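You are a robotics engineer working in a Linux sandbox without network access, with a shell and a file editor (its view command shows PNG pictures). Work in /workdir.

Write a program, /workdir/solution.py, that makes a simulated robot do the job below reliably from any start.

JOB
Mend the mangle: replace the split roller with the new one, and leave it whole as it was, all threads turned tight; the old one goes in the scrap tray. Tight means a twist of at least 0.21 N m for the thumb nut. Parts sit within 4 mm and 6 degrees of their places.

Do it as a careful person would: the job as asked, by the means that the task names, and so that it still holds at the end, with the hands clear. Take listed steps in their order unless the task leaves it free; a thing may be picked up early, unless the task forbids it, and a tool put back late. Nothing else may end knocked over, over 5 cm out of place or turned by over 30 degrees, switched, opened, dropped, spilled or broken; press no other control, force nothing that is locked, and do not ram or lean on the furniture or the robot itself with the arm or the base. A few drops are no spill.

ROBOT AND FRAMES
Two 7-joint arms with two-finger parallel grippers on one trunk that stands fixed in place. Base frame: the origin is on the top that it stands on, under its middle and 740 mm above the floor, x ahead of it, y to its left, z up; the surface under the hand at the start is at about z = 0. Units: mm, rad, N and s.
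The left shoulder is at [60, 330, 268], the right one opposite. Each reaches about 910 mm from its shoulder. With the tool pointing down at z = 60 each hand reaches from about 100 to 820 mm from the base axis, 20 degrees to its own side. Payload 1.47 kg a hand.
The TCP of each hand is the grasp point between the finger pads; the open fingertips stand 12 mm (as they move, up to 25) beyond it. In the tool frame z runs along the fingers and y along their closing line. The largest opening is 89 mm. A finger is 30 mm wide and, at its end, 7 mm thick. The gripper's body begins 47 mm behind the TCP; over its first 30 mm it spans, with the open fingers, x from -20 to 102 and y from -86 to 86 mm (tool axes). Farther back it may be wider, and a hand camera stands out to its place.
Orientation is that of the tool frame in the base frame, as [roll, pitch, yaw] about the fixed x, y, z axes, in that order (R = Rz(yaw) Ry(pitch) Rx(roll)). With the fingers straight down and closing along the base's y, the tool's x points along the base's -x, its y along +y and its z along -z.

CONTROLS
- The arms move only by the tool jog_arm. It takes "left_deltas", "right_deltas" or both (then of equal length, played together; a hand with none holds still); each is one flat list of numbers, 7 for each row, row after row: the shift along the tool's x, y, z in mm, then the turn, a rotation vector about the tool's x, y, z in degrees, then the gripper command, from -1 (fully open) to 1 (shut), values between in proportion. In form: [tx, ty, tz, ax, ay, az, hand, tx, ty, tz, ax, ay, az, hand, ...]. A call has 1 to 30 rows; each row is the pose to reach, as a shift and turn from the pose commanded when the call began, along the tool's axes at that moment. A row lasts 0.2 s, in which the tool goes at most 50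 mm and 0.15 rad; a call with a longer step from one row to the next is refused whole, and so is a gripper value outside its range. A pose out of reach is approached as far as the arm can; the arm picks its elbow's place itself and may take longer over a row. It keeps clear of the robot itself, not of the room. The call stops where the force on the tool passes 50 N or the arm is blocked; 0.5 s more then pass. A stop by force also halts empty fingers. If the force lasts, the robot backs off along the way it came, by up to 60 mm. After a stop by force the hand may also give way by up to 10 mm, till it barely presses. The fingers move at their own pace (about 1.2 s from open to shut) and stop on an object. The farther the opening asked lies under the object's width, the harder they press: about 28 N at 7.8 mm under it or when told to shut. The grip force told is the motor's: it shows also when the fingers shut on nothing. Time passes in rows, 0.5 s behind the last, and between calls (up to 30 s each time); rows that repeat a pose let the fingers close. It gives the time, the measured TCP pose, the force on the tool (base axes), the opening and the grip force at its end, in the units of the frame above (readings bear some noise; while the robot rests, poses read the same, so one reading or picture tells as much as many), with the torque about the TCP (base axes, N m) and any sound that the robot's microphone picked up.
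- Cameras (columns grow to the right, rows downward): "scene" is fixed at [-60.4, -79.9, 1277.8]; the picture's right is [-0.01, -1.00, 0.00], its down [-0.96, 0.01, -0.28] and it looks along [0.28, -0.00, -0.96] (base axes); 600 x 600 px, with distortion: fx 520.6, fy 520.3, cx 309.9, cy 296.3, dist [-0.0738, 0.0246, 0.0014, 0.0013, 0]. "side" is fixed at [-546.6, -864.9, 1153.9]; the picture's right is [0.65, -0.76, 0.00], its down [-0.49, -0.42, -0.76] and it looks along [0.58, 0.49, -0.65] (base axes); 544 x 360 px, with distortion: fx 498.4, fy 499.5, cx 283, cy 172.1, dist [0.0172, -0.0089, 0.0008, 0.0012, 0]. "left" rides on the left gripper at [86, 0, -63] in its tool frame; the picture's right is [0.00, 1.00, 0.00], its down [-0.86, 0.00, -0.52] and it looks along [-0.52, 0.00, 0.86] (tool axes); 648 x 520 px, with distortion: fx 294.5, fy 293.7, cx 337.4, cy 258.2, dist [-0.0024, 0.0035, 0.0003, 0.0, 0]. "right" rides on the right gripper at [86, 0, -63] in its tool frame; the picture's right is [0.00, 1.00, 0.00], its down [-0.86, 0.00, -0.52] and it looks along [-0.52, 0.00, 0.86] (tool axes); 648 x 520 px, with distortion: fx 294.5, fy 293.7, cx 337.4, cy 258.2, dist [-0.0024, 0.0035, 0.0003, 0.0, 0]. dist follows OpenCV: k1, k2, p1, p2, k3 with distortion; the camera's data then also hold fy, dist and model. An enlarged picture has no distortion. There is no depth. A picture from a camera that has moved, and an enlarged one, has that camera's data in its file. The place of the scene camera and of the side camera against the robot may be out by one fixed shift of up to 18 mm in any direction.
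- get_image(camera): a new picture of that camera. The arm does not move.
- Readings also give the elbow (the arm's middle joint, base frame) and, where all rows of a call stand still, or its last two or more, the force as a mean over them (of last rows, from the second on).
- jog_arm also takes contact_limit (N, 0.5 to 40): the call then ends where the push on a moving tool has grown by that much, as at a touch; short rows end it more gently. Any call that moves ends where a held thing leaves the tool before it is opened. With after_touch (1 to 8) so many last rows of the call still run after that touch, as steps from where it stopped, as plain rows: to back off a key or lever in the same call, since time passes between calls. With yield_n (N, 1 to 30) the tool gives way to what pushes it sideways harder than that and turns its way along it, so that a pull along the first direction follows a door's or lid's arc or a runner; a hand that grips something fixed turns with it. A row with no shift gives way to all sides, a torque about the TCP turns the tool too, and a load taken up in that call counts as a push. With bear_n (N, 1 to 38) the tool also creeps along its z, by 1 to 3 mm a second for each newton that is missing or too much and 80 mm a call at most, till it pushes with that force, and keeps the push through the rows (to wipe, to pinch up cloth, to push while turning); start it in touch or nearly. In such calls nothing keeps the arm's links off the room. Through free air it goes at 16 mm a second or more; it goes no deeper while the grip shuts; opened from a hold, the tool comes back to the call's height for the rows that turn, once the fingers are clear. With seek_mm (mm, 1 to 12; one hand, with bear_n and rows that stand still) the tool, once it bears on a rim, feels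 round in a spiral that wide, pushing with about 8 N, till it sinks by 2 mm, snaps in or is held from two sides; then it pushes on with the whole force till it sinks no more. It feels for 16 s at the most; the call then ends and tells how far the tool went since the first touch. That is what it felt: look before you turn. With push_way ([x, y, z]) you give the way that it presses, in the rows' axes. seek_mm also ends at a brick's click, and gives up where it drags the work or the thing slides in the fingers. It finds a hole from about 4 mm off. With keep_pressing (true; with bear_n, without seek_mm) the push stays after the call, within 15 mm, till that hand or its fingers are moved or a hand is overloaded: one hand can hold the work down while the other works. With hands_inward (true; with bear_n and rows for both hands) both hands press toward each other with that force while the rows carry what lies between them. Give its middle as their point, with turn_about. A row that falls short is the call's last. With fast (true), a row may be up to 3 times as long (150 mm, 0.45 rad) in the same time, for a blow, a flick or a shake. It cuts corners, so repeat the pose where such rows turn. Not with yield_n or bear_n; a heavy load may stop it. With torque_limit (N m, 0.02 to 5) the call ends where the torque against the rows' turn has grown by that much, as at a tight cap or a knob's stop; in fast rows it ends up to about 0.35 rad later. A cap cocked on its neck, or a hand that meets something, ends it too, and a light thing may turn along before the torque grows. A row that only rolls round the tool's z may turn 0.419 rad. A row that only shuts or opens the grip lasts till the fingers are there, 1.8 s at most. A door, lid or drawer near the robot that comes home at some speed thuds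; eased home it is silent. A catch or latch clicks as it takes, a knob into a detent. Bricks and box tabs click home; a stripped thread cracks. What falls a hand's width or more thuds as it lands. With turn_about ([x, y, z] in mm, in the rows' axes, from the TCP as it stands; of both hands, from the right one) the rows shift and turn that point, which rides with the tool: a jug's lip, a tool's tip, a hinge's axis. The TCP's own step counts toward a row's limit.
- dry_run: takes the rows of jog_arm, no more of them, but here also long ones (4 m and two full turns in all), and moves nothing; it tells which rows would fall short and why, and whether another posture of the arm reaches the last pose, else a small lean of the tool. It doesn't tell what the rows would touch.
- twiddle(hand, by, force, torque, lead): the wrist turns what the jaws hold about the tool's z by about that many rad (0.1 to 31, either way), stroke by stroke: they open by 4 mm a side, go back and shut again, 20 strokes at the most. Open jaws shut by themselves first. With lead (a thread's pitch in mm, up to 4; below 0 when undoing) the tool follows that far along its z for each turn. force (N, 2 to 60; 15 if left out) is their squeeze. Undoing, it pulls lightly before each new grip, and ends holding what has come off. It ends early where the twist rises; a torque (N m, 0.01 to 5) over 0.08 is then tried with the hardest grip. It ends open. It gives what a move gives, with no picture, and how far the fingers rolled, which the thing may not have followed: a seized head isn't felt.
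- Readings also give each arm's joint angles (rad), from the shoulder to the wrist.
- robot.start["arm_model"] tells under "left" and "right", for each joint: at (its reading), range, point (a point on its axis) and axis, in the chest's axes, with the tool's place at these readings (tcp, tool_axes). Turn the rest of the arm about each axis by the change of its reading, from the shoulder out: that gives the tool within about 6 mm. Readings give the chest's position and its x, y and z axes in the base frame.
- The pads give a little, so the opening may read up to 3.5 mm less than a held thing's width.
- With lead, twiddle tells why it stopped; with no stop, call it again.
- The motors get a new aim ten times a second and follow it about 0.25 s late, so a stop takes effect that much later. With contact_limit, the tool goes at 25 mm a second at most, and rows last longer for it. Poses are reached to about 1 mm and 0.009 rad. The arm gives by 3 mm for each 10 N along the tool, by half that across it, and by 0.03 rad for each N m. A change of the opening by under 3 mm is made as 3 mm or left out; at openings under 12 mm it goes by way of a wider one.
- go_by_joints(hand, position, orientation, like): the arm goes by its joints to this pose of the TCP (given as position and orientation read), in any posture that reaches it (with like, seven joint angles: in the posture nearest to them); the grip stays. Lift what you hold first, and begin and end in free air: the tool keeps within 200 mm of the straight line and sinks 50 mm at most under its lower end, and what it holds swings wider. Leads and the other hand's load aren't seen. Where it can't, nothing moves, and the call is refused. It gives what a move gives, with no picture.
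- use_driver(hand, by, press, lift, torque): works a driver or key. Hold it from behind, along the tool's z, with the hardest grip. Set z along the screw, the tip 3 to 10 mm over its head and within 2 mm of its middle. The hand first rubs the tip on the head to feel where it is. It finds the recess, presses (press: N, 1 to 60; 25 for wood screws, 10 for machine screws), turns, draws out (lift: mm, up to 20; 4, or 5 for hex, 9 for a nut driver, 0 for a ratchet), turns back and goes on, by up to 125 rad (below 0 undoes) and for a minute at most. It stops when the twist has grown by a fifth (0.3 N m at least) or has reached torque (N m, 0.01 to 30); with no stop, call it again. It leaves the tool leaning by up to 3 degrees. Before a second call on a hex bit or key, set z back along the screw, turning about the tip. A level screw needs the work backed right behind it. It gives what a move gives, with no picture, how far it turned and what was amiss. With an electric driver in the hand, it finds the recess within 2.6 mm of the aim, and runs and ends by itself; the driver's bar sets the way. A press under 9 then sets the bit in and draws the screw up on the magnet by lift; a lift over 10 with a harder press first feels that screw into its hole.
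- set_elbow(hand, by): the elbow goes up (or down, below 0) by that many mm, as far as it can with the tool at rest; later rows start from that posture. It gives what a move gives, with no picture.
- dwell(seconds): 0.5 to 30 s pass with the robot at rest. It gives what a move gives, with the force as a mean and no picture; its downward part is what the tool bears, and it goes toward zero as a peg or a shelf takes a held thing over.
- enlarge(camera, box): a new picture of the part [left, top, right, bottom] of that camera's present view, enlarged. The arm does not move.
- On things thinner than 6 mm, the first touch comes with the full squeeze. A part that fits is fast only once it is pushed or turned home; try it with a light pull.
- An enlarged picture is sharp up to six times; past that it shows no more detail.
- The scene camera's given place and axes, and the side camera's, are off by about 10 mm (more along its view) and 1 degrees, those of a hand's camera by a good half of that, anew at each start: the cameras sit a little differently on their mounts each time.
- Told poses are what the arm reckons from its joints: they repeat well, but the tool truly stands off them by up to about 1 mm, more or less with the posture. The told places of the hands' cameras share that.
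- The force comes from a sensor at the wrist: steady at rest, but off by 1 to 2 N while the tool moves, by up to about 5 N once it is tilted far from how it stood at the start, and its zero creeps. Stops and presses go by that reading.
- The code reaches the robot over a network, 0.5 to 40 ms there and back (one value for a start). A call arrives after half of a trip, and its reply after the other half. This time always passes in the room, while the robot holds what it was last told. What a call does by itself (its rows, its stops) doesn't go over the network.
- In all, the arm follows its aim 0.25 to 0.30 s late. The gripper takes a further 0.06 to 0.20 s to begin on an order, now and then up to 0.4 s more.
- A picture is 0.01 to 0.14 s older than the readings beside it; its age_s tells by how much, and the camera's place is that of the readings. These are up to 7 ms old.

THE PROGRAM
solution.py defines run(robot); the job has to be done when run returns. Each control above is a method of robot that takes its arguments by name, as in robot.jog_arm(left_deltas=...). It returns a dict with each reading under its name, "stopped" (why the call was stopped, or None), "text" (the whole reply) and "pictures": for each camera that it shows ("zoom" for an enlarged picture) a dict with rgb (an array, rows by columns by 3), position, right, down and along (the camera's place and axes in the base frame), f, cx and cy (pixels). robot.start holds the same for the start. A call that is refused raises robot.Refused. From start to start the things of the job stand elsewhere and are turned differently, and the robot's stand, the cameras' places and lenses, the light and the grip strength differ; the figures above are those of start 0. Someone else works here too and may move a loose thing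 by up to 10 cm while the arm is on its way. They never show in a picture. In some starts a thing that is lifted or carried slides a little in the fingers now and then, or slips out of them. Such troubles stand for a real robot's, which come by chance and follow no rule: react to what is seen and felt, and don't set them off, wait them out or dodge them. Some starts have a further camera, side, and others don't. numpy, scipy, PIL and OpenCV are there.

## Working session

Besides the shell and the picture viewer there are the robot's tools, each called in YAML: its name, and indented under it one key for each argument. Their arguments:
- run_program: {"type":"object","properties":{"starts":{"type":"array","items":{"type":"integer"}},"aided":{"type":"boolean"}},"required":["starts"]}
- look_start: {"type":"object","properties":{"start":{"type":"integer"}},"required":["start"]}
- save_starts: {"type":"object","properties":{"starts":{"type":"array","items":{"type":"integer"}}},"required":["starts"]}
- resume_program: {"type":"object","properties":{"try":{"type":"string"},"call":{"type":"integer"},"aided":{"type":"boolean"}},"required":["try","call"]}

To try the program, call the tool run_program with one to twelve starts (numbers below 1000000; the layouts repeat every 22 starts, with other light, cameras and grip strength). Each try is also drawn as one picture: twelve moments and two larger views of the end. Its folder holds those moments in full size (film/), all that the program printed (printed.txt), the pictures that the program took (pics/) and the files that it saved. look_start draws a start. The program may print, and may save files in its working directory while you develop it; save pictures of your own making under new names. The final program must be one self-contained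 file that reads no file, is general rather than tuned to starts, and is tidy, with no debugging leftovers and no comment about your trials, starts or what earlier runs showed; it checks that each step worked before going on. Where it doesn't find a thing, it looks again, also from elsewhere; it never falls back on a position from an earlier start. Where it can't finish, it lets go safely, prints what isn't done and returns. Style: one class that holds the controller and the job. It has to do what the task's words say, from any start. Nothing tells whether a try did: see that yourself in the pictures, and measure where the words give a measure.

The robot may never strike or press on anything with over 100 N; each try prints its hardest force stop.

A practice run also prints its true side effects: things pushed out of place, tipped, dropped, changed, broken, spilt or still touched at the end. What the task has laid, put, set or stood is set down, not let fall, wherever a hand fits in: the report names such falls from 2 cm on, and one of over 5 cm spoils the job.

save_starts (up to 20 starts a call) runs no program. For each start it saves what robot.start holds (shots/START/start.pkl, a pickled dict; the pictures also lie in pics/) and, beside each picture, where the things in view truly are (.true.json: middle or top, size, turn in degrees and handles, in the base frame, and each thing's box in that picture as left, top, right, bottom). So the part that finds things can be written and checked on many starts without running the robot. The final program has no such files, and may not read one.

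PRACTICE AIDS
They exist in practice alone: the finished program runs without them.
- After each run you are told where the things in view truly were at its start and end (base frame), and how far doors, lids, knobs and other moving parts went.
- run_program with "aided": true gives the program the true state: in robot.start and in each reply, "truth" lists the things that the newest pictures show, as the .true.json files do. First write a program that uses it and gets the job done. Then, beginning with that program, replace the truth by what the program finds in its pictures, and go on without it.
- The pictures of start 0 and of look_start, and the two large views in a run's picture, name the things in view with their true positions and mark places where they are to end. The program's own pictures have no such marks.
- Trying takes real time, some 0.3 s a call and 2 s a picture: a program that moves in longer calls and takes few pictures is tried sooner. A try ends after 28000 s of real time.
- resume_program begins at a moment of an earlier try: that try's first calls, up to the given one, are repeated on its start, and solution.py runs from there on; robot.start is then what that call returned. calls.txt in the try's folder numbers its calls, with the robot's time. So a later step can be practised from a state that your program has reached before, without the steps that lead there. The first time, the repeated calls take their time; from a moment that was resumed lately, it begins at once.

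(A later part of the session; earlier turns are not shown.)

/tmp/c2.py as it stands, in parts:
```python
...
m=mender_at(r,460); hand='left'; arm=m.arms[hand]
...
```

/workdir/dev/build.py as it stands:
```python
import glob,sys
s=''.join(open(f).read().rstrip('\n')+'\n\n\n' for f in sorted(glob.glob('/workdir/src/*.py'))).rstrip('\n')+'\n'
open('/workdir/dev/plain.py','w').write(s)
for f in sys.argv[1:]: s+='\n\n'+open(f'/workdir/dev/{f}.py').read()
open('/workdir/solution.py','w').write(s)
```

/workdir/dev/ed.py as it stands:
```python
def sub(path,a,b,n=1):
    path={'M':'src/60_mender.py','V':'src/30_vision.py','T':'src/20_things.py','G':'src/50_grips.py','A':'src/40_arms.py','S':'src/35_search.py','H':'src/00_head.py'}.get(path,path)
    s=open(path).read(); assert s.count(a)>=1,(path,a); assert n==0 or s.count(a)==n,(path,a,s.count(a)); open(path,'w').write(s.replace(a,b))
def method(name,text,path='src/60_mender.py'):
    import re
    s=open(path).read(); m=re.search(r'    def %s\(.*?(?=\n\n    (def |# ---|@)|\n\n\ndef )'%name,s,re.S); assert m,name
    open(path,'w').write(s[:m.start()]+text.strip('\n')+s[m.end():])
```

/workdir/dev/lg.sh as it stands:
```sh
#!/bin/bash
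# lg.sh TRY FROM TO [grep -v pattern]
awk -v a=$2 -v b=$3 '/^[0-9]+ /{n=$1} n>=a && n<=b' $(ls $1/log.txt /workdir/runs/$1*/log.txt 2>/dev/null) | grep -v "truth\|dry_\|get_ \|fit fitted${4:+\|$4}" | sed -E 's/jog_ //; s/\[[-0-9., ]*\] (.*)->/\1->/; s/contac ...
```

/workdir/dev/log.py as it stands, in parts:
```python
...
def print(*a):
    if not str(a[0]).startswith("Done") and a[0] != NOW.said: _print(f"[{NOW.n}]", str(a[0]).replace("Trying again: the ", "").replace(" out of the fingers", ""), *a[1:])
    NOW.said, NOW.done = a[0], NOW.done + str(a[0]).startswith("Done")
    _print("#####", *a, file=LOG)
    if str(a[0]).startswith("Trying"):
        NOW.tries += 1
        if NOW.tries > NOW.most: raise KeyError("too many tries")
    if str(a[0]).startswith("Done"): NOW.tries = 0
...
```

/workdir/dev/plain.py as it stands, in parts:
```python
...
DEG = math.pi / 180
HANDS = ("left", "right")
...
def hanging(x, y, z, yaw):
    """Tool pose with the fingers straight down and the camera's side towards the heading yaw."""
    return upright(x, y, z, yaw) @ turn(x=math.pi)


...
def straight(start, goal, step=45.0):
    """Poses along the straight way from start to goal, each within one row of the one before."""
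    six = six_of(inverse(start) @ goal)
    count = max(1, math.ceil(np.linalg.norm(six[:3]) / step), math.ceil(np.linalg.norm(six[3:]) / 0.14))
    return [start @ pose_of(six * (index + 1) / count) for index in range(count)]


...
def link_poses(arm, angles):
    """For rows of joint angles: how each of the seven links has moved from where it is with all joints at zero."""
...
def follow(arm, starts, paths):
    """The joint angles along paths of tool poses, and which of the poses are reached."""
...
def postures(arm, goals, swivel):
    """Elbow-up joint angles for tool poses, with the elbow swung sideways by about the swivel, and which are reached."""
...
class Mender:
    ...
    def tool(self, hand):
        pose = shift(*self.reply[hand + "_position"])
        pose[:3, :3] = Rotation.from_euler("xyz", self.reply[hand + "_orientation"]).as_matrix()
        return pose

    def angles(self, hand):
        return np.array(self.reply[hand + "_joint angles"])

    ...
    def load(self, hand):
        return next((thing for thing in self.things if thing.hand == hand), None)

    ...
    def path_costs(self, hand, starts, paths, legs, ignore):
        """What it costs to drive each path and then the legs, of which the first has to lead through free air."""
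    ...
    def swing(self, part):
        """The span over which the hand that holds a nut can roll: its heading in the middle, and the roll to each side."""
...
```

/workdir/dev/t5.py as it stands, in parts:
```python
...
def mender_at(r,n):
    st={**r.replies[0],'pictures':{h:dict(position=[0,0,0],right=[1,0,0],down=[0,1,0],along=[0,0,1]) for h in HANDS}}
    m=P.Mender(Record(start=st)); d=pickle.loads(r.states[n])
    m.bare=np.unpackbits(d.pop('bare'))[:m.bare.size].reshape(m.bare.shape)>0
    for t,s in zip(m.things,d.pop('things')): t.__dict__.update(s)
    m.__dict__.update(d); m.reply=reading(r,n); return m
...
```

```bash
cd /workdir; cat src/20_things.py src/50_grips.py
```

```text
def frame_shape():
    """The mangle's frame with the crank roller: x runs along the rollers, the origin lies on the table."""
    solids = [box((-140, 140), (-70, 70), (0, 12), "blue", ease=2.5), rod(22, (-99.7, 99.7), None, axis=0, at=(0, 85)),
              solid([(x, y, z) for x in (-112, 112) for y, z in ((-42, 39), (42, 39), (0, 56))], None)]
    for end in (1, -1):
        faces = (112 * end, 128 * end)
        solids.append(rod(2.95, (202, 234), None, at=(120 * end, 20 * end), sides=16))
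        solids.append(solid([(x, y, z) for x in faces for y, z in ((-60, 12), (60, 12), (-42, 79), (42, 79))], "blue"))
        for side in (1, -1):
            cheek = [(x, side * y, z) for x in faces for y in (7, 33.5) for z in (110, 199)]
            top = [(x, side * y, 202) for x in (112.4 * end, 127.6 * end) for y in (8.8, 30)]
            haunch = [(x, side * y, z) for x in faces for y, z in ((7, 79), (42, 79), (33.5, 110), (7, 110))]
            solids += [solid(cheek + top, "blue"), solid(haunch, "blue")]
    return shape(solids, 4)


def spring_shape():
    stations = [0, 11, 28, 45, 62, 80, 104, 128]
    solids = [box((-11, 11), (-7.5, 7.5), (7.4, 22.5), "grey", ease=0.5)]
    for end, (inner, outer) in itertools.product((1, -1), zip(stations[1:], stations[2:])):
        thickness = 3 * (1 + (outer <= 80) + (outer <= 45))
        solids.append(solid([(end * x, y, 12.5 * max(0, 1 - (x / 104) ** 2) + z)
                             for x in (inner, outer) for y in (-5.9, 5.9) for z in (0, thickness)], "grey"))
    return shape(solids, 2.5)


def roller_shape(colour):
    return shape([rod(22, (-99.7, 99.7), colour, axis=0), rod(15.8, (-109.5, 109.5), None, axis=0),
                  rod(6.1, (-136, 136), None, axis=0, sides=16)], 4)


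def tray_walls(inner, outer, heights, corner=0):
    half = outer - corner
    return [*(box((-100 - half, 100 + half), (inner * side, outer * side), heights, None) for side in (1, -1)),
            *(box(((100 + inner) * end, (100 + outer) * end), (-half, half), heights, None) for end in (1, -1))]


def tray_shape():
    """Only the tray's floor and rim show edges; its walls hide what is behind them."""
    form = shape([box((-151, 151), (-51, 51), (0, 5), "pale"), *tray_walls(53, 54, (25.5, 26), 6)], 5)
    form.solids += tray_walls(53, 54, (0, 25.5))
    return form


def finger_shape(opening):
    """What the fingers hide from the hand's camera, in the tool's frame."""
    half, tip = opening / 2, fingertip(opening)
    joints = ((16.5, -0.7, 8.5, -30, 1), (17, -0.7, 15, -62, -20), (20, -4, 30, -85, -48))
    fingers = [box((-x, x), (side * (half + inner), side * (half + outer)), (tip + back, tip + front))
               for x, inner, outer, back, front in joints for side in (1, -1)]
    return Record(solids=[*fingers, box((-20, 20), (-50, 50), (-60, -46))])


def fingertip(opening):
    """How far the fingertips stand beyond the TCP."""
    return math.sqrt(55 ** 2 - (opening / 2 - 9) ** 2) - 30


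def kind_of(form, levels, repeat=math.pi, extra=(), tumbles=(), **facts):
    """A kind of thing. It is looked for in slices at the levels, and looks the same after a turn by repeat.
    The boxes round its bodies, and the extra ones, are what the arms keep clear of. Its rests are the poses in
    which it can lie on the table: upright, and after each of the tumbles (degrees about its x and y)."""
    boxes = np.array([(body.corners.min(0), body.corners.max(0)) for body in (*form.solids, *extra)])
    rests = [resting(form, turn(*np.radians(tumble))) for tumble in ((0, 0), *tumbles)]
    return Record(form=form, levels=levels, repeat=repeat, boxes=boxes, rests=rests,
                  outposts=outposts_of(np.r_[form.corners, form.points]), core=inner_points(form),
                  middle=(form.corners.min(0) + form.corners.max(0)) / 2, brass=form.solids[0].colour == "brass", **facts)


# A part is gripped at its width, at the height pinch over its origin, which then lies depth beyond the TCP. The
# camera's side of the hand points to one of its headings. It enters the mangle with its origin at the height entry.
# Rough holds lie up to twice the offset beside its middle, and close along its y after each of the turns in closings.
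FRAME = kind_of(frame_shape(), (6, 150, 210), extra=[box((-205, 205), (-20, 20), (15, 105))])
NUT = kind_of(shape([rod(14.9, (5, 17), "brass"), rod(8.2, (0, 5), "brass")], 2, bores=[(0, 0, 2.7)]), (11,), repeat=0,
              tumbles=((90, 0), (180, 0)), width=30, weight=0.6, pinch=11, depth=17, headings=(0,), along=0, entry=234, play=0.5,
              closings=((0, 0), (90, 0)), offset=5)
BAR = kind_of(shape([box((-104, 104), (-18, 18), (0, 16), "wood", ease=1.75),
                     *(box((101.1 * end, 139 * end), (-33, 33), (0, 16), "wood") for end in (1, -1))],
                    3, bores=[(120, 20, 3.55), (-120, -20, 3.55)]), (8,),
              width=36, weight=1.6, pinch=8, depth=19, headings=(0, math.pi), along=32, entry=234, play=0.6,
              closings=((0, 0),), offset=30)
SPRING = kind_of(spring_shape(), (2, 8, 14), tumbles=((90, 0), (180, 0)),
                 width=15, weight=1.35, pinch=15, depth=16, headings=(0, math.pi), along=0, entry=202, play=1.2,
                 closings=((0, 0), (90, 0)), offset=28)
BLOCK = kind_of(shape([box((-9.1, 9.1), (-5.8, 5.8), (0, 43.8), "brass", ease=0.5),
                       box((-14.4, -9.1), (-14.9, 14.9), (20, 44), "brass", ease=0.5),
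                       box((9.1, 14.6), (-14.9, 14.9), (20, 52), "brass", ease=0.5)], 1.5), (10, 35), repeat=2 * math.pi,
                tumbles=((90, 0), (-90, 0), (0, 90), (0, -90), (0, -161.2)), width=29, weight=1.3, pinch=38, depth=18,
                headings=(math.pi / 2, -math.pi / 2), along=0, entry=202, play=1.2,
                closings=((0, 0), (90, 0), (0, 0, 90)), offset=8)
ROLLER = kind_of(roller_shape("pale"), (0,),
                 width=44, weight=6.0, pinch=0, depth=12, headings=(0, math.pi), along=0, entry=208, play=2.2,
                 closings=((0, 0),), offset=18)
TRAY = kind_of(tray_shape(), (3,), extra=tray_walls(50.5, 56.5, (0, 30)))
REST = kind_of(shape([box((-130, 130), (-30, 30), (0, 8), "wood"),
                      *(box((114 * end, 126 * end), (-20, 20), (8, 37), "wood") for end in (1, -1))], 5), (6,))
LEAFLET = kind_of(shape([solid([(x, y + thick, z) for x in (-211, 211) for y, z in ((-97, 0), (56, 261)) for thick in (0, 2)],
                               "pale")], 8), (25, 130, 240), repeat=2 * math.pi)
LEAFLET.boxes = np.array([((-215, 0.59 * z - 102, 0), (215, 102, z + 45)) for z in range(0, 265, 45)])

STACK = (("first thumb nut", NUT, upright(120, 20, 218, 0)),
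         ("second thumb nut", NUT, upright(-120, -20, 218, math.pi)),
         ("top bar", BAR, shift(z=202)),
         ("leaf spring", SPRING, shift(z=178)),
         ("first bearing block", BLOCK, shift(120, 0, 134)),
         ("second bearing block", BLOCK, upright(-120, 0, 134, math.pi)))
ROLLER_SEAT = shift(z=128.6)
TRAY_SEAT = shift(z=26)
BLOCK_LEAN = shift(z=20) @ turn(y=-2 * DEG) @ shift(z=-20)  # swings a block's foot outward, past the roller's collar
SPRING_FLIP = shift(z=3) @ turn(x=math.pi)  # the spring upside down in its slots
SEAT_SPREAD = (1.5, 1.5, 0.7, 0.004, 0.004, 0.015)
THREAD_TURNS, THREAD_PITCH = 6.0, 1.0
TIGHT_TWIST, WANTED_TWIST = 0.21, 0.28


# ---------------------------------------------------------------------------------------------- grips

def grips_of(kind, tilted):
    """Tool poses in a part's own frame with what each costs: the plain ones, or also those that lean along the part."""
    pitches = np.array([0, 12, -12, 24, -24, 36, 48]) * DEG if tilted else (0,)
    offsets = (0, -18, -36, 18) if tilted and kind is ROLLER else (0,)
    grips = []
    for yaw, pitch, offset in itertools.product(kind.headings, pitches, offsets):
        pinch = hanging(0, 0, kind.pinch, yaw) @ shift(x=kind.along + offset) @ turn(y=pitch)
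        grips.append((pinch @ shift(z=-kind.depth - 10 * abs(pitch)), 6 * abs(pitch) + abs(offset) / 9))
    return grips


def room_under(kind, tool):
    balls = hand_balls(kind.width)
    return (moved(tool, balls[:, :3])[:, 2] - balls[:, 3]).min()


def is_workable(kind, tool, room):
    """Whether a hand points down enough to work on the table, with its closing line level and some room under it."""
    return tool[2, 2] < -0.55 and abs(tool[2, 1]) < 0.1 and room_under(kind, tool) > room


def best_rest(kind, grip, room=-3.5):
    """The most upright way in which a part can be set down with a grip. A spring that is held upside down is set
    on an edge, from which it tips onto its side."""
    rest = min(kind.rests, key=lambda rest: tilt(rest) + 10 * (not is_workable(kind, rest @ grip, room)))
    edge = resting(kind.form, turn(x=128 * DEG))
    return edge if kind is SPRING and tilt(rest) > 2.5 and room_under(kind, edge @ grip) > 0 else rest


def is_toppled(kind, pose):
    return len(kind.rests) > 1 and tilt(pose) > 0.5


def righting_grips(kind, pose):
    """Tool poses in the frame of a toppled part. Those cost least with which it can be set down most upright.
    The spring can't be: from its side it is taken by the clip's top and bottom, and goes into the mangle from a level hand."""
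    if kind is SPRING and tilt(pose) > 2.5:
        return [(upright(0, 0, 13.5 - fingertip(kind.width), yaw), 0) for yaw in kind.headings]
    if kind is SPRING:
        lying = shift(z=kind.pinch) @ turn(x=-math.pi / 2)
        return [(lying @ hanging(0, 0, 0, yaw) @ turn(y=pitch) @ shift(z=-19.5 - 14 * abs(pitch)), 6 * abs(pitch))
                for pitch, yaw in itertools.product(np.radians([0, 15, -15, 30]), kind.headings)]
    grips = []
    for yaw, pitch in itertools.product(np.arange(4) * 90 * DEG, np.arange(5, 360, 10) * DEG):
        centred = hanging(0, 0, kind.pinch - 3 * (kind is BLOCK), yaw) @ turn(y=pitch)
        for offset, depth in itertools.product((0, 5, 11), (20, 22.5)) if (pose @ centred)[2, 0] > -0.1 else ():
            grip = centred @ shift(x=offset, z=-depth)
            if is_workable(kind, pose @ grip, 1.5):
                grips.append((grip, 15 * tilt(best_rest(kind, grip, -1)) + offset / 10 + (depth - 20) / 2))
    return sorted(grips, key=lambda entry: entry[1])


def same_poses(kind, pose, tilted):
    """The poses that a round part may as well be said to have, with what it costs to take it so."""
    if kind is NUT:
        return [(pose @ turn(z=angle), 0) for angle in np.arange(12) * 30 * DEG]
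    if kind is ROLLER and tilted:
        return [(pose @ turn(x=angle), 6 * abs(angle)) for angle in np.arange(-4, 5) * 8 * DEG]
    return [(pose, 0)]


def proper_holds(kind, pose, tilted):
    """Ways to grip a part: the tool's pose for each, and as its grip that pose in the frame of the held part. With a
    direct one the part may go straight to its place."""
    if is_toppled(kind, pose):
        grips, poses = [] if tilted else righting_grips(kind, pose), [(pose, 0)]
    else:
        grips, poses = grips_of(kind, tilted), same_poses(kind, pose, tilted)
    direct = not is_toppled(kind, pose) or kind is SPRING and tilt(pose) < 2.5
    return [Record(tool=same @ grip, grip=grip, cost=cost + extra, width=kind.width, opening=kind.width + 12,
                   direct=direct, rough=False) for grip, cost in grips for same, extra in poses]


def rough_holds(kind, pose, spare):
    """Holds that do to fetch a part out of a tight place: across any pair of its faces, off its middle, with the
    fingertips alone, or askew so that the fingers turn the part as they close."""
    holds, centre = [], shift(*kind.middle)
    leans = [turn(*way * 0.3) for way in np.r_[np.eye(3), -np.eye(3)]] if kind is BLOCK else []
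    leans += [turn(x=0.2), turn(x=-0.2)] * (kind is BAR or kind is SPRING)
    poses = same_poses(kind, pose, True) + [(pose @ centre @ lean @ inverse(centre), 5) for lean in leans]
    facings = [turn(*np.radians(closing)) @ turn(y=pitch) @ turn(z=yaw)
               for closing, pitch, yaw in itertools.product(kind.closings, np.arange(24) * 15 * DEG, (0, math.pi))]
    for (same, extra), facing in itertools.product(poses, facings):
        lean = math.pi - tilt(same @ facing)
        if lean > 0.8 or is_long(kind) and abs(facing[0, 2]) > 0.3:
            continue
        points = moved(inverse(same @ centre @ facing) @ pose, kind.form.points)
        for offset in np.arange(-2, 3) * kind.offset:
            across, deep = points[np.abs(points[:, 0] - offset) < 15, 1:].T
            for tip, cost in (((deep.min() + deep.max()) / 2 + 3, 4), (deep.max() - 3, 0)):
                tip = min(tip, deep.min() + 30)
                low, high = across[deep < tip].min(initial=99), across[deep < tip].max(initial=-99)
                width = 2 * round((high - low) / 2)
                if 5 < width < 65:
                    grip = centre @ facing @ shift(offset, (low + high) / 2, tip - fingertip(width))
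                    holds.append(Record(tool=same @ grip, grip=grip, cost=cost + extra + 8 * lean + 3 * abs(offset) / kind.offset,
                                        width=width, opening=width + spare, direct=kind is ROLLER, rough=True))
    return holds


def aligned(kind, pose, like):
    """A round part's pose, spun about its own axis to be most like another."""
    if kind is NUT:
        return pose @ turn(z=heading(inverse(pose) @ like))
    return pose


def is_near(kind, a, b, distance, angle):
    apart = gap(a, aligned(kind, b, a))
    return apart[0] < distance and apart[1] < angle


def same_seats(kind, seat):
    """The poses that are as good as a part's seat."""
    return [seat @ turn(z=angle) for angle in np.arange(0, 6.2, kind.repeat or 30 * DEG)]


def backed(tool, by):
    """A tool pose drawn back as steeply as the fingers slide along what lies between them."""
    way = UP - tool[2, 1] * tool[:3, 1] - tool[2, 1] ** 2 * tool[:3, 2]
    return shift(*way * by / np.linalg.norm(way)) @ tool


def is_long(kind):
    return bool(kind.boxes[:, 1, 0].max() > 100)


def hover_height(kind):
    """The height of a part's origin at which it passes clear over the studs."""
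    return 254 - kind.boxes[:, 0, 2].min()


def thread_height(turns):
    """How far a nut stands over its seat after so many turns of undoing."""
    return np.clip(turns, 0, THREAD_TURNS) * THREAD_PITCH


def viewpoint(target, yaw, height, slant):
    """The hanging tool pose at a height from which the hand's camera sees a point, slant times as far ahead as below."""
    return hanging(target[0], target[1], height, yaw) @ shift(x=slant * (height + 63 - target[2]) - 86)


def travel_time(start, goal):
    distance, angle = gap(start, goal)
    return max(distance / 220, angle / 0.7)


def path_time(path, laden):
    """The seconds that a path takes. With a load they count the more, the higher it is carried."""
    return sum(0.2 + 0.6 * laden * (pose[2, 3] / 280) ** 2 for pose in path)


def crowding(room, wanted):
    """Cost of a narrow place; endless where there is no room."""
    return np.where(room > 0, 4 * np.maximum(1 - room / wanted, 0) ** 2, np.inf)
```

```bash
cd /workdir; cat /tmp/c2.py; cat dev/t5.py; cat dev/t20.py; cat src/00_head.py; cp -r src /tmp/src_bak9
```

```text
import sys,warnings; warnings.simplefilter('ignore'); sys.path.insert(0,'/workdir/dev')
from t5 import *
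r=load('037_start148')
for n in (359,397,400,403,413,416,418,421,428,430,435,437,444,446,451,453,460,462,464,466): print(n,np.array(reading(r,n)['left_joint angles']).round(2), reading(r,n)['left_position'])
m=mender_at(r,460); hand='left'; arm=m.arms[hand]
for z in (150,200,250,300,350,400,440):
    p=P.raised(m.aims[hand],z-m.aims[hand][2,3]); a,ok=follow(arm,m.angles(hand),[straight(m.aims[hand],p,20)]); print(z,a[0,-1].round(2),ok.all())
import sys,time; sys.path.insert(0,'/workdir/dev')
import rec, pickle, plain as P
from rec import *
def mender_at(r,n):
    st={**r.replies[0],'pictures':{h:dict(position=[0,0,0],right=[1,0,0],down=[0,1,0],along=[0,0,1]) for h in HANDS}}
    m=P.Mender(Record(start=st)); d=pickle.loads(r.states[n])
    m.bare=np.unpackbits(d.pop('bare'))[:m.bare.size].reshape(m.bare.shape)>0
    for t,s in zip(m.things,d.pop('things')): t.__dict__.update(s)
    m.__dict__.update(d); m.reply=reading(r,n); return m
def view_at(r,m,c):
    h=r.replies[c-r.first]['kw']['camera']; m.reply=reading(r,c); return m.view(h,{'pictures':{h:loadpic(r.files[c,h])}})
def brief(pose): return "(%.1f %.1f %.1f | %.1f %.1f %.1f)"%(*pose[:3,3],*Rotation.from_matrix(pose[:3,:3]).as_euler("xyz",degrees=True))
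def verbose():
    f=P.fit_pose
    def g(*a,**k):
        fit=f(*a,**k); print('     fit',brief(fit.pose),'%.2f'%fit.share,fit.count); return fit
    P.fit_pose=g
if __name__=='__main__':
    import warnings; warnings.simplefilter('ignore')
    r=load('014'); verbose()
    for c in (169,177,179,181,184):
        m=mender_at(r,176); v=view_at(r,m,c); t=time.time(); b=m.things[9]
        print(c,m.find(b,[v],150),brief(b.pose),'%.1f s'%(time.time()-t))
import sys,warnings,time; warnings.simplefilter('ignore'); sys.path.insert(0,'/workdir/dev')
from t19 import *
def plan(run,c0,name,place=None,most=10):
    m,part,views=case(run,c0,name,most=most)
    for t in m.things:
        t.__dict__.setdefault('misses',0); t.__dict__.setdefault('glimpses',[]); t.__dict__.setdefault('width',None)
    before=[t.pose for t in m.things]; t0=time.time(); m.review(part,views)
    print('   review %.1fs'%(time.time()-t0),[(t.name,P.gap(b,t.pose)[0].round(1)) for t,b in zip(m.things,before) if b is not None and P.gap(b,t.pose)[0]>2.5])
    t0=time.time(); print('   holds',[len(m.holds_on(part,s)) for s in range(3)],'%.1fs'%(time.time()-t0))
    t0=time.time(); tk=m.takings(part,m.tray if part is m.old else m.frame,False)
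    print('   takings',len(tk),'%.1fs'%(time.time()-t0),[(k.hand,round(k.cost),k.direct,k.hold.width,brief(k.hold.tool)) for k in tk[:2]])
    return m,part,tk
if __name__=='__main__':
    for c in CASES[:9]+CASES[11:12]: plan(*c)
"""Mend the mangle: strip it from the top, change the split roller, build it up again.

Lengths are in mm and angles in rad. Poses are 4 x 4 matrices in the robot's base frame. Parts are found
by fitting their shapes to the edges in the hand cameras' pictures; the arms' ways are tried on a model
of the robot and the table before they are driven.
"""
import itertools
import math
from types import SimpleNamespace as Record

import cv2
import numpy as np
from scipy.optimize import least_squares
from scipy.spatial import ConvexHull
from scipy.spatial.transform import Rotation

DEG = math.pi / 180
HANDS = ("left", "right")
UP = np.array([0.0, 0.0, 1.0])


# ---------------------------------------------------------------------------------------------- poses

def shift(x=0.0, y=0.0, z=0.0):
    pose = np.eye(4)
    pose[:3, 3] = x, y, z
    return pose


def turn(x=0.0, y=0.0, z=0.0):
    """Pose of a rotation vector."""
    pose = np.eye(4)
    pose[:3, :3] = cv2.Rodrigues(np.array([x, y, z], float))[0]
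    return pose


def inverse(pose):
    back = np.eye(4)
    back[:3, :3] = pose[:3, :3].T
    back[:3, 3] = -pose[:3, :3].T @ pose[:3, 3]
    return back


def pose_of(six):
    return shift(*six[:3]) @ turn(*six[3:])


def six_of(pose):
    return np.concatenate([pose[:3, 3], Rotation.from_matrix(pose[:3, :3]).as_rotvec()])


def moved(pose, points):
    return np.asarray(points, float) @ pose[:3, :3].T + pose[:3, 3]


def raised(pose, by):
    return shift(z=by) @ pose


def heading(pose):
    return math.atan2(pose[1, 0], pose[0, 0])


def tilt(pose):
    return math.acos(np.clip(pose[2, 2], -1, 1))


def wrapped(angle):
    return (angle + math.pi) % (2 * math.pi) - math.pi


def upright(x, y, z, yaw):
    return shift(x, y, z) @ turn(z=yaw)


def hanging(x, y, z, yaw):
    """Tool pose with the fingers straight down and the camera's side towards the heading yaw."""
    return upright(x, y, z, yaw) @ turn(x=math.pi)


def gap(a, b):
    """Distance and angle between two poses."""
    six = six_of(inverse(a) @ b)
    return np.linalg.norm(six[:3]), np.linalg.norm(six[3:])


def between(start, goal, share, turn_share):
    six = six_of(inverse(start) @ goal)
    return start @ pose_of(np.r_[six[:3] * share, six[3:] * turn_share])


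def straight(start, goal, step=45.0):
    """Poses along the straight way from start to goal, each within one row of the one before."""
    six = six_of(inverse(start) @ goal)
    count = max(1, math.ceil(np.linalg.norm(six[:3]) / step), math.ceil(np.linalg.norm(six[3:]) / 0.14))
    return [start @ pose_of(six * (index + 1) / count) for index in range(count)]


def adjoint(pose):
    """Carries a small shift and turn from a pose's own axes into the axes that the pose is given in."""
    rotation = pose[:3, :3]
    return np.block([[rotation, cross_matrix(pose[:3, 3]) @ rotation], [np.zeros((3, 3)), rotation]])


def cross_matrix(v):
    return np.array([[0, -v[2], v[1]], [v[2], 0, -v[0]], [-v[1], v[0], 0]])
```

```bash
cd /workdir; W=200 dev/lg.sh 037_start148 395 480 | cut -c1-220 | head -120
```

```text
396 t689 L look_at>go 23r -> [331.9,-105.5,429.4] (0.2 0.2 -30.0) F[-0.2,-0.1,0.4] T[0.02,-0.02,-0.01] w42.4 
 find second thumb nut False None [389,394,397] was (346.1 -47.0 0.0 | 0.0 0.0 -75.3) shares [1.0,0.86,0.73]
399 t691 L go>change_posture 1r -> [332.2,-105.3,429.4] (0.2 0.2 -30.0) F[-0.18,-0.07,0.39] T[0.0,-0.02,-0.01] w42.4 
400 t695 L go_b go>change_posture -> [535.6,119.1,429.3] (0.1 0.1 150.1) F[-0.2,-0.4,0.3] T[0.05,-0.02,-0.01] w42.4 
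402 t696 L look_at>go 3r -> [568.5,105.1,430.8] (-0.0 0.0 149.9) F[-0.3,-0.3,0.1] T[0.04,-0.04,0.0] w42.4 
 find second thumb nut False None [394,397,403] was (346.1 -47.0 0.0 | 0.0 0.0 -75.3) shares [1.0,0.86,0.73]
405 t702 L step_aside>go 20r -> [250.2,580.2,451.7] (-0.0 -0.3 100.1) F[-0.2,-0.1,-0.1] T[0.01,-0.02,-0.01] w42.4 
407 t705 R look_at>go 7r -> [204.8,-742.0,430.3] (0.4 -0.1 -60.1) F[0.2,-0.2,-0.1] T[0.07,0.03,0.03] w40.9 
 find second thumb nut False None [397,403,408] was (346.1 -47.0 0.0 | 0.0 0.0 -75.3) shares [1.0,0.86,0.73]
410 t708 R step_aside>go 6r -> [250.1,-579.4,450.0] (0.1 -0.1 -100.2) F[0.4,-0.4,-0.1] T[0.1,0.05,0.03] w40.9 
412 t710 L look_at>go 6r -> [205.4,742.0,430.6] (-0.0 0.1 59.8) F[-0.2,-0.6,0.2] T[0.07,-0.02,-0.01] w42.4 
 find second thumb nut False None [403,408,413] was (346.1 -47.0 0.0 | 0.0 0.0 -75.3) shares [1.0,0.86,0.73]
##### Trying again: the second thumb nut isn't to be seen.
415 t719 L look_at>go 21r -> [345.9,109.3,339.0] (-0.0 0.1 90.0) F[-0.2,-0.2,0.1] T[0.03,-0.02,-0.01] w42.4 
 find second thumb nut True 260 [416] (405.8 27.3 0.0 | 0.0 0.0 2.7) was (346.1 -47.0 0.0 | 0.0 0.0 -75.3) shares [0.92,0.77,0.21]
 find first thumb nut True 150 [416] (399.8 83.5 0.0 | 0.0 0.0 -166.2) was (400.0 84.0 0.0 | 0.0 0.0 -165.5) shares [0.86,0.7]
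418 t722 L approach>go 9r -> [405.4,27.6,107.2] (0.3 0.1 62.8) F[-0.3,-0.2,0.1] T[0.02,-0.04,-0.01] w42.4 
 find second thumb nut True 150 [419] (406.2 25.1 17.0 | 180.0 0.0 -177.8) was (405.8 27.3 0.0 | 0.0 0.0 2.7) shares [0.94,0.85,0.82]
421 t734 L approach>go 28r -> [405.9,37.5,108.1] (0.1 -55.0 -87.9) F[-0.9,-0.2,0.1] T[-0.06,-0.02,0.09] w42.4 
 find second thumb nut True 150 [422] (406.3 24.6 17.0 | 180.0 0.0 178.4) was (406.2 25.1 17.0 | 180.0 0.0 -177.8) shares [1.0]
424 t735 L take>move 2r -> [406.1,37.2,64.8] (0.1 -55.0 -87.9) F[-0.7,-0.3,-0.1] T[-0.05,-0.01,0.06] w42.4 
425 t737 L take>move 8r {'cl': 5} -> [405.8,36.9,28.2] (0.2 -55.0 -87.9) F[-0.9,-0.3,-0.1] T[-0.06,-0.02,0.08] w42.4 
 fit has_stayed NUT [426] (406.3 24.8 18.7 | -180.0 0.0 178.4) moved [-0. 0.28 -1.65] [ 0.03 -0.02 -0.05] share 0.99 n 114
427 t739 L take>grip 1r -> [405.7,37.0,28.1] (0.1 -55.0 -87.8) F[-0.58,-0.38,0.1] T[-0.04,0.01,0.05] w29.3 
428 t741 L rise>move 4r -> [405.0,36.4,88.4] (0.1 -55.0 -87.8) F[-0.4,-0.4,-0.8] T[-0.05,0.01,0.03] w29.3 
430 t746 L carry>go 19r -> [297.1,52.3,87.6] (0.3 35.0 -135.5) F[-0.1,-0.5,-0.6] T[0.02,0.0,-0.04] w29.3 
 fit measure_load NUT [431] (305.1 60.0 75.1 | 90.0 0.3 134.3) moved [-0.08 -0.41 0.19] [0.04 0.02 0. ] share 1.00 n 98
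 fit measure_load NUT [431] (305.4 60.2 75.1 | 91.0 0.3 134.3) moved [-0.08 -0.35 0.51] [0.98 0.01 0. ] share 1.00 n 86
 fit measure_load NUT [431] (305.4 60.2 75.1 | 90.8 0.3 134.3) moved [-0.08 -0.36 0.51] [0.84 0.01 0. ] share 1.00 n 86
432 t747 L set_down>move 3r -> [296.1,52.5,39.5] (-0.2 35.1 -135.8) F[-0.2,0.0,-0.5] T[-0.06,0.0,-0.08] w29.3 
433 t749 L set_down>lower 11r {'cl': 3} -> [295.3,52.3,29.1] (-0.2 35.1 -135.8) F[-0.3,-0.1,0.4] T[-0.03,-0.04,-0.07] w29.3 STOP 8 
434 t750 L let_go>grip 1r -> [295.3,52.3,29.1] (-0.2 35.1 -135.8) F[-0.46,-0.13,0.04] T[-0.02,-0.04,-0.07] w42.4 
435 t752 L let_go>move 3r -> [295.2,52.5,108.9] (-0.2 35.0 -135.8) F[-0.4,0.1,-0.2] T[-0.03,-0.05,-0.09] w42.4 
437 t760 L approach>go 13r -> [325.7,80.5,107.9] (0.3 -55.0 -135.9) F[-0.4,-0.2,0.5] T[-0.01,-0.04,0.09] w42.4 
 find second thumb nut True 150 [438] (302.8 59.3 14.9 | 90.0 0.0 134.7) was (304.0 60.0 14.9 | 90.0 0.0 134.5) shares [0.94,0.79,0.78]
440 t762 L take>move 2r -> [323.5,80.2,64.6] (0.3 -55.1 -135.3) F[-0.4,-0.3,0.2] T[-0.02,-0.01,0.08] w42.4 
441 t764 L take>move 8r {'cl': 5} -> [323.9,80.3,27.6] (0.2 -55.0 -135.3) F[-0.3,-0.2,0.2] T[-0.04,0.0,0.08] w42.4 
 fit has_stayed NUT [442] (302.7 59.6 15.0 | 89.9 0.0 134.8) moved [0.24 0.08 0.09] [-0.13 0.15 -0.01] share 0.92 n 103
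443 t765 L take>grip 1r -> [323.8,80.3,27.6] (0.2 -55.0 -135.3) F[-0.48,-0.2,0.6] T[-0.03,0.01,0.08] w28.9 
444 t766 L rise>move 3r -> [323.6,80.4,87.9] (0.1 -54.9 -135.2) F[-0.2,-0.1,-0.4] T[-0.02,0.01,0.07] w28.9 
446 t772 L carry>go 21r -> [483.8,111.2,89.2] (-0.1 34.7 164.3) F[-0.6,-0.2,-0.5] T[-0.02,-0.03,-0.07] w28.9 
 fit measure_load NUT [447] (496.5 107.5 59.4 | 0.3 -0.1 74.3) moved [-0.12 -0.52 -0.33] [-0.02 0.02 -0. ] share 0.96 n 73
 fit measure_load NUT [447] (504.6 105.7 56.1 | 8.0 -0.0 74.3) moved [ 0.25 -8.8 -3.57] [ 7.69 0.03 -0. ] share 0.74 n 88
 fit measure_load NUT [447] (509.9 104.2 54.8 | 5.4 -0.0 74.3) moved [ 0.28 -14.33 -4.8 ] [ 5.08 0.06 -0.01] share 0.73 n 95
448 t773 L set_down>move 3r -> [483.4,111.4,41.8] (0.1 34.9 164.5) F[-0.5,-0.1,-0.7] T[-0.03,-0.05,-0.08] w28.9 
449 t775 L set_down>lower 11r {'cl': 3} -> [483.7,111.8,29.7] (0.1 34.9 164.5) F[-0.7,0.1,0.9] T[-0.02,0.0,-0.07] w28.9 STOP 10
450 t777 L let_go>grip 1r -> [483.7,111.8,29.6] (0.1 34.9 164.5) F[-0.32,-0.15,0.34] T[-0.04,0.0,-0.08] w42.4 
451 t778 L let_go>move 3r -> [483.0,112.2,109.5] (0.2 34.9 164.6) F[-0.4,-0.1,-0.2] T[-0.04,-0.04,-0.07] w42.4 
453 t781 L approach>go 10r -> [495.8,107.7,107.7] (-0.1 0.1 -165.4) F[-0.2,-0.1,0.4] T[0.01,-0.02,-0.01] w42.4 
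 find second thumb nut True 150 [454] (495.4 107.9 0.0 | 0.0 0.0 73.2) was (496.0 108.0 0.0 | 0.0 0.0 74.5) shares [1.0,0.9,0.89]
456 t782 L take>move 2r -> [494.8,108.1,64.6] (-0.2 0.0 -165.4) F[-0.5,0.2,0.0] T[-0.02,-0.07,-0.01] w42.4 
457 t784 L take>move 8r {'cl': 5} -> [495.3,107.8,27.8] (-0.1 0.1 -165.5) F[-0.2,-0.3,0.6] T[0.03,-0.03,-0.01] w42.4 
 fit has_stayed NUT [458] (495.0 107.9 0.4 | -0.1 0.1 73.2) moved [-0.12 0.44 0.37] [-0.05 0.07 0.01] share 1.00 n 84
459 t786 L take>grip 1r -> [495.2,107.8,27.7] (-0.1 0.1 -165.5) F[-0.24,-0.26,0.61] T[0.05,-0.03,-0.01] w28.9 
460 t787 L rise>move 3r -> [495.2,107.5,88.3] (-0.1 0.1 -165.5) F[-0.2,-0.2,-0.5] T[0.03,-0.02,-0.01] w28.9 
##### Trying again: the left hand finds no way with the second thumb nut.
462 t801 L bring>back_off 3r -> [494.8,107.6,163.6] (-0.2 0.1 -165.5) F[-0.2,0.1,-0.5] T[-0.03,-0.03,-0.01] w28.9 
##### Trying again: the left hand finds no way with the second thumb nut.
464 t814 L bring>back_off 3r -> [494.7,107.7,238.5] (-0.2 0.1 -165.5) F[-0.3,0.2,-0.2] T[-0.04,-0.04,-0.01] w28.9 
466 t816 L carry>go 6r -> [495.9,107.8,87.3] (-0.1 0.1 -165.5) F[-0.2,-0.1,0.0] T[0.0,-0.01,-0.01] w28.9 
 fit measure_load NUT [467] (496.7 108.0 59.3 | -0.0 0.1 -165.5) moved [-0.74 0.06 -0.02] [0.05 0.03 0. ] share 0.98 n 56
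 fit measure_load NUT [467] (497.2 108.1 58.9 | -0.0 0.8 -165.5) moved [-1.26 0.04 -0.39] [0.09 0.64 0. ] share 0.98 n 56
 fit measure_load NUT [467] (497.2 108.1 58.9 | -0.0 0.7 -165.5) moved [-1.26 0.04 -0.4 ] [0.09 0.63 0. ] share 0.98 n 56
468 t817 L set_down>move 3r -> [495.5,108.0,39.4] (0.2 0.1 -165.5) F[-0.2,-0.1,-0.3] T[0.0,-0.02,0.0] w28.9 
469 t820 L set_down>lower 12r {'cl': 3} -> [495.5,107.3,27.6] (0.2 0.1 -165.5) F[-0.1,-0.4,1.1] T[0.05,0.0,-0.01] w28.9 STOP 11
470 t821 L let_go>grip 1r -> [495.5,107.3,27.5] (0.2 0.1 -165.5) F[-0.11,-0.3,0.66] T[0.05,-0.01,-0.01] w42.4 
471 t822 L let_go>move 3r -> [495.6,107.7,108.1] (0.2 0.1 -165.5) F[-0.2,-0.6,0.5] T[0.06,-0.02,-0.02] w42.4 
473 t824 L approach>go 3r -> [496.9,108.5,107.4] (-0.4 0.0 -165.5) F[-0.2,-0.5,0.5] T[0.07,-0.03,-0.01] w42.4 
 find second thumb nut True 150 [474] (496.3 107.4 0.0 | 0.0 0.0 -167.2) was (496.0 108.0 0.0 | 0.0 0.0 -165.5) shares [1.0,0.92,0.9]
476 t825 L take>move 2r -> [496.4,107.9,64.8] (-0.1 -0.2 -165.5) F[-0.2,-0.1,0.7] T[0.01,-0.02,-0.01] w42.4 
477 t827 L take>move 8r {'cl': 5} -> [496.1,108.2,28.1] (-0.1 -0.2 -165.4) F[-0.2,-0.3,0.7] T[0.05,-0.02,-0.01] w42.4 
 fit has_stayed NUT [478] (495.3 107.2 0.4 | 0.1 0.1 -167.2) moved [ 1.01 -0.08 0.38] [ 0.08 0.06 -0. ] share 1.00 n 84
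479 t829 L take>grip 1r -> [496.1,108.0,28.3] (-0.1 -0.2 -165.5) F[-0.24,-0.49,0.72] T[0.06,-0.01,-0.01] w28.9 
480 t830 L rise>move 4r -> [496.1,107.4,87.7] (-0.1 -0.2 -165.4) F[0.0,0.0,-0.3] T[0.0,0.01,-0.02] w28.9 
##### Trying again: the left hand finds no way with the second thumb nut.
```

```bash
cd /workdir; python3 dev/build.py >/dev/null; python3 /tmp/c2.py; python3 - <<'E'
import sys; sys.path.insert(0,'/workdir/dev')
from t5 import *
r=load('037_start148'); m=mender_at(r,460)
for h in HANDS: print(m.arms[h].limits.round(2), m.arms[h].axes.round(2))
E
grep -n "def \|^class" dev/mock.py | head -60
```

```text
359 [ 1.    0.02 -0.08  2.02  0.    1.1  -0.39] [346.2, -47.1, 224.9]
397 [ 0.63  0.24  0.48  1.19 -0.11  1.75  0.56] [331.9, -105.5, 429.4]
400 [ 1.01  0.31 -0.8   1.15  0.23  1.76  2.9 ] [535.6, 119.1, 429.3]
403 [ 0.83  0.51 -0.77  0.86  0.36  1.88  2.86] [568.5, 105.1, 430.8]
413 [ 0.77 -0.93 -1.    1.46 -0.89  2.09  0.52] [205.4, 742.0, 430.6]
416 [ 1.23 -0.45 -0.45  2.11 -0.19  1.45  2.42] [345.9, 109.3, 339.0]
418 [ 1.28  0.17 -0.56  2.25  0.13  0.76  1.72] [405.4, 27.6, 107.2]
421 [ 0.7   0.62 -0.58  2.32 -1.46 -1.23  0.38] [405.9, 37.5, 108.1]
428 [ 0.67  0.67 -0.54  2.32 -1.42 -1.23  0.33] [405.0, 36.4, 88.4]
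430 [ 2.1   1.02 -1.27  1.94 -2.71 -0.96  1.49] [297.1, 52.3, 87.6]
435 [ 2.13  1.   -1.32  1.93 -2.73 -1.01  1.46] [295.2, 52.5, 108.9]
437 [ 0.7   0.82 -0.59  1.94 -2.06 -1.55  0.21] [325.7, 80.5, 107.9]
444 [ 0.58  0.82 -0.44  1.94 -2.1  -1.45  0.23] [323.6, 80.4, 87.9]
446 [ 1.18  0.29 -0.74  2.21 -2.72 -0.13 -0.16] [483.8, 111.2, 89.2]
451 [ 1.33  0.26 -0.93  2.22 -2.63 -0.18 -0.26] [483.0, 112.2, 109.5]
453 [ 1.03  0.92 -1.02  1.45 -2.34 -1.22  0.16] [495.8, 107.7, 107.7]
460 [ 1.02  0.94 -0.99  1.47 -2.32 -1.18  0.15] [495.2, 107.5, 88.3]
462 [ 1.03  0.87 -1.06  1.38 -2.39 -1.33  0.21] [494.8, 107.6, 163.6]
464 [ 0.99  0.83 -1.1   1.2  -2.43 -1.51  0.26] [494.7, 107.7, 238.5]
466 [ 1.01  0.94 -0.98  1.47 -2.33 -1.17  0.16] [495.9, 107.8, 87.3]
150 [ 1.03  0.88 -1.05  1.4  -2.38 -1.3   0.19] True
200 [ 1.02  0.85 -1.09  1.3  -2.41 -1.41  0.23] True
250 [ 0.98  0.83 -1.11  1.16 -2.42 -1.54  0.27] True
300 [ 0.89  0.84 -1.12  0.94 -2.4  -1.7   0.32] False
350 [ 0.66  0.94 -1.16  0.46 -2.21 -1.96  0.45] False
400 [ 0.45  1.02 -1.74  0.1  -1.48 -2.24  0.56] False
440 [ 0.57  0.92 -1.69  0.27 -1.67 -2.23  0.46] False
[[-2.99 -1.96 -2.99  0.62 -2.99 -1.6  -2.99]
 [ 2.99  2.    2.99  3.1   2.99  3.05  2.99]] [[ 0.  0. -1.]
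 [ 0.  1.  0.]
 [ 0. -0. -1.]
 [ 0.  1. -0.]
 [ 0.  0. -1.]
 [ 0.  1. -0.]
 [ 0. -0. -1.]]
[[-2.99 -1.96 -2.99  0.62 -2.99 -1.6  -2.99]
 [ 2.99  2.    2.99  3.1   2.99  3.05  2.99]] [[ 0.  0.  1.]
 [ 0.  1. -0.]
 [-0.  0.  1.]
 [ 0.  1. -0.]
 [ 0. -0.  1.]
 [ 0.  1. -0.]
 [-0.  0.  1.]]
14:def faces_of(body):
23:class Refused(Exception): pass
24:class Mock:
26:    def __init__(s,i,seed=0,trouble=0.0,verbose=False):
41:        def th(name,kind,pose,colour,seat=None): return R(name=name,kind=kind,form=kind.form,pose=pose,colour=colour,seat=seat,hand=None,held=None,turns=0.0,threaded=False,twist=0.0)
50:    def note(s,text):
53:    def fk(s,h,q=None): return P.link_poses(s.arms[h],s.q[h] if q is None else q)[6]@s.arms[h].tool
54:    def true(s,h): return s.off[h]@s.meas[h]
55:    def held(s,h): return next((t for t in s.things if t.hand==h),None)
56:    def enter(s):
59:    def reply(s,stopped=None,text='',pictures=()):
70:    def render(s,h):
75:        def draw(body,pose,colour):
119:    def get_image(s,camera):
121:    def dwell(s,seconds):
124:    def support(s,t,pose):
140:    def fingers(s,h,g):
162:    def land(s,t):
175:    def step(s,h,goal,rolled):
197:    def check(s,h):
210:    def rows(s,left_deltas,right_deltas,limit=True):
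218:    def jog_arm(s,left_deltas=None,right_deltas=None,contact_limit=None,torque_limit=None,bear_n=None,seek_mm=None):
259:    def dry_run(s,left_deltas=None,right_deltas=None):
263:    def go_by_joints(s,hand,position,orientation,like=None):
271:    def verdict(s):
279:def one(i,seed=0,trouble=0.0,verbose=0,keep=None):
```

```bash
cd /workdir; python3 - <<'E'
import sys; sys.path.insert(0,'dev')
from ed import sub
sub('A','''    spare = np.minimum(angles - arm.limits[0], arm.limits[1] - angles).min(-1)
    return 2.5 * np.maximum(np.abs(angles[..., 2]) - 0.5, 0) ** 2 + 8 * np.maximum(0.3 - spare, 0)
''','''    spare = np.minimum(angles - arm.limits[0], arm.limits[1] - angles).min(-1)
    bent_back = np.clip(0.25 - angles[..., 5], 0, 0.5)
    return 2.5 * np.maximum(np.abs(angles[..., 2]) - 0.5, 0) ** 2 + 8 * np.maximum(0.3 - spare, 0) + 40 * bent_back


def unbendings(arm, angles, tool):
    """Ways of the tool along which a wrist that is bent over backward swings through to its usual side."""
    goals = [hanging(*tool[:2, 3], height, yaw) for height in (200, 300, 400) for yaw in np.arange(4) * 90 * DEG]
    swings = link_poses(arm, np.linspace(angles, postures(arm, goals, 0)[0], 12, axis=1))[..., 6, :, :] @ arm.tool
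    return [sum((straight(a, b) for a, b in zip([tool, *swing[1:]], swing[1:])), []) for swing in swings]
''')
E
python3 dev/build.py >/dev/null; cat > /tmp/c3.py <<'E'
import sys,warnings; warnings.simplefilter('ignore'); sys.path.insert(0,'/workdir/dev')
from t5 import *
r=load('037_start148')
for n in (428,435,444,451,460,464):
    m=mender_at(r,n); hand='left'; arm=m.arms[hand]
    paths=P.unbendings(arm,m.angles(hand),m.aims[hand])
    costs=m.path_costs(hand,m.angles(hand),paths,[],None)
    a,ok=P.follow(arm,m.angles(hand),paths)
    print(n,m.angles(hand).round(2),[len(p) for p in paths],costs.round(1),a[:,-1,5].round(1))
E
python3 /tmp/c3.py
```

```text
428 [ 0.67  0.67 -0.54  2.32 -1.42 -1.23  0.33] [22, 29, 24, 17, 22, 29, 25, 18, 22, 30, 27, 20] [17.7 20.1  inf  inf 20.9 24.1 46.7  inf 25.3 29.9  inf  inf] [ 1.   1.  -1.3  1.   1.3  1.3 -1.6  1.3  1.6  1.6 -2.2  1.6]
435 [ 2.13  1.   -1.32  1.93 -2.73 -1.01  1.46] [28, 38, 23, 23, 29, 40, 26, 24, 31, 40, 26, 26] [inf inf inf inf inf inf inf inf inf inf inf inf] [-1.4 -1.5 -1.1 -1.3 -1.7  1.4 -1.4 -1.6 -2.   1.6 -1.7 -1.9]
444 [ 0.58  0.82 -0.44  1.94 -2.1  -1.45  0.23] [24, 33, 25, 23, 28, 33, 27, 24, 30, 35, 29, 26] [inf inf inf inf inf inf inf inf inf inf inf inf] [ 1.   1.   1.   1.   1.3  1.3  1.3  1.3 -1.9 -2.  -1.7 -1.8]
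451 [ 1.33  0.26 -0.93  2.22 -2.63 -0.18 -0.26] [33, 42, 16, 22, 32, 42, 21, 22, 32, 41, 24, 22] [15.3 17.  37.4  inf 15.1 16.9  inf  inf 14.9 16.6  inf 14.8] [ 1.   1.  -1.5 -1.6  1.3  1.3 -1.7 -1.9  1.6  1.6 -2.2  1.6]
460 [ 1.02  0.94 -0.99  1.47 -2.32 -1.18  0.15] [32, 41, 24, 23, 32, 41, 26, 24, 33, 41, 28, 28] [inf inf 54. inf inf inf inf inf inf inf inf inf] [-1.6 -1.7 -1.5 -1.5 -2.  -2.1  1.3 -2.1 -2.2 -2.2 -2.2 -2.2]
464 [ 0.99  0.83 -1.1   1.2  -2.43 -1.51  0.26] [33, 41, 27, 27, 33, 42, 28, 29, 33, 42, 32, 33] [64.8  inf  inf 57.3  inf  inf  inf  inf  inf  inf  inf  inf] [-1.6 -1.6 -1.5 -1.5 -2.  -2.  -2.  -2.  -2.2 -2.2 -2.2 -2.2]
```

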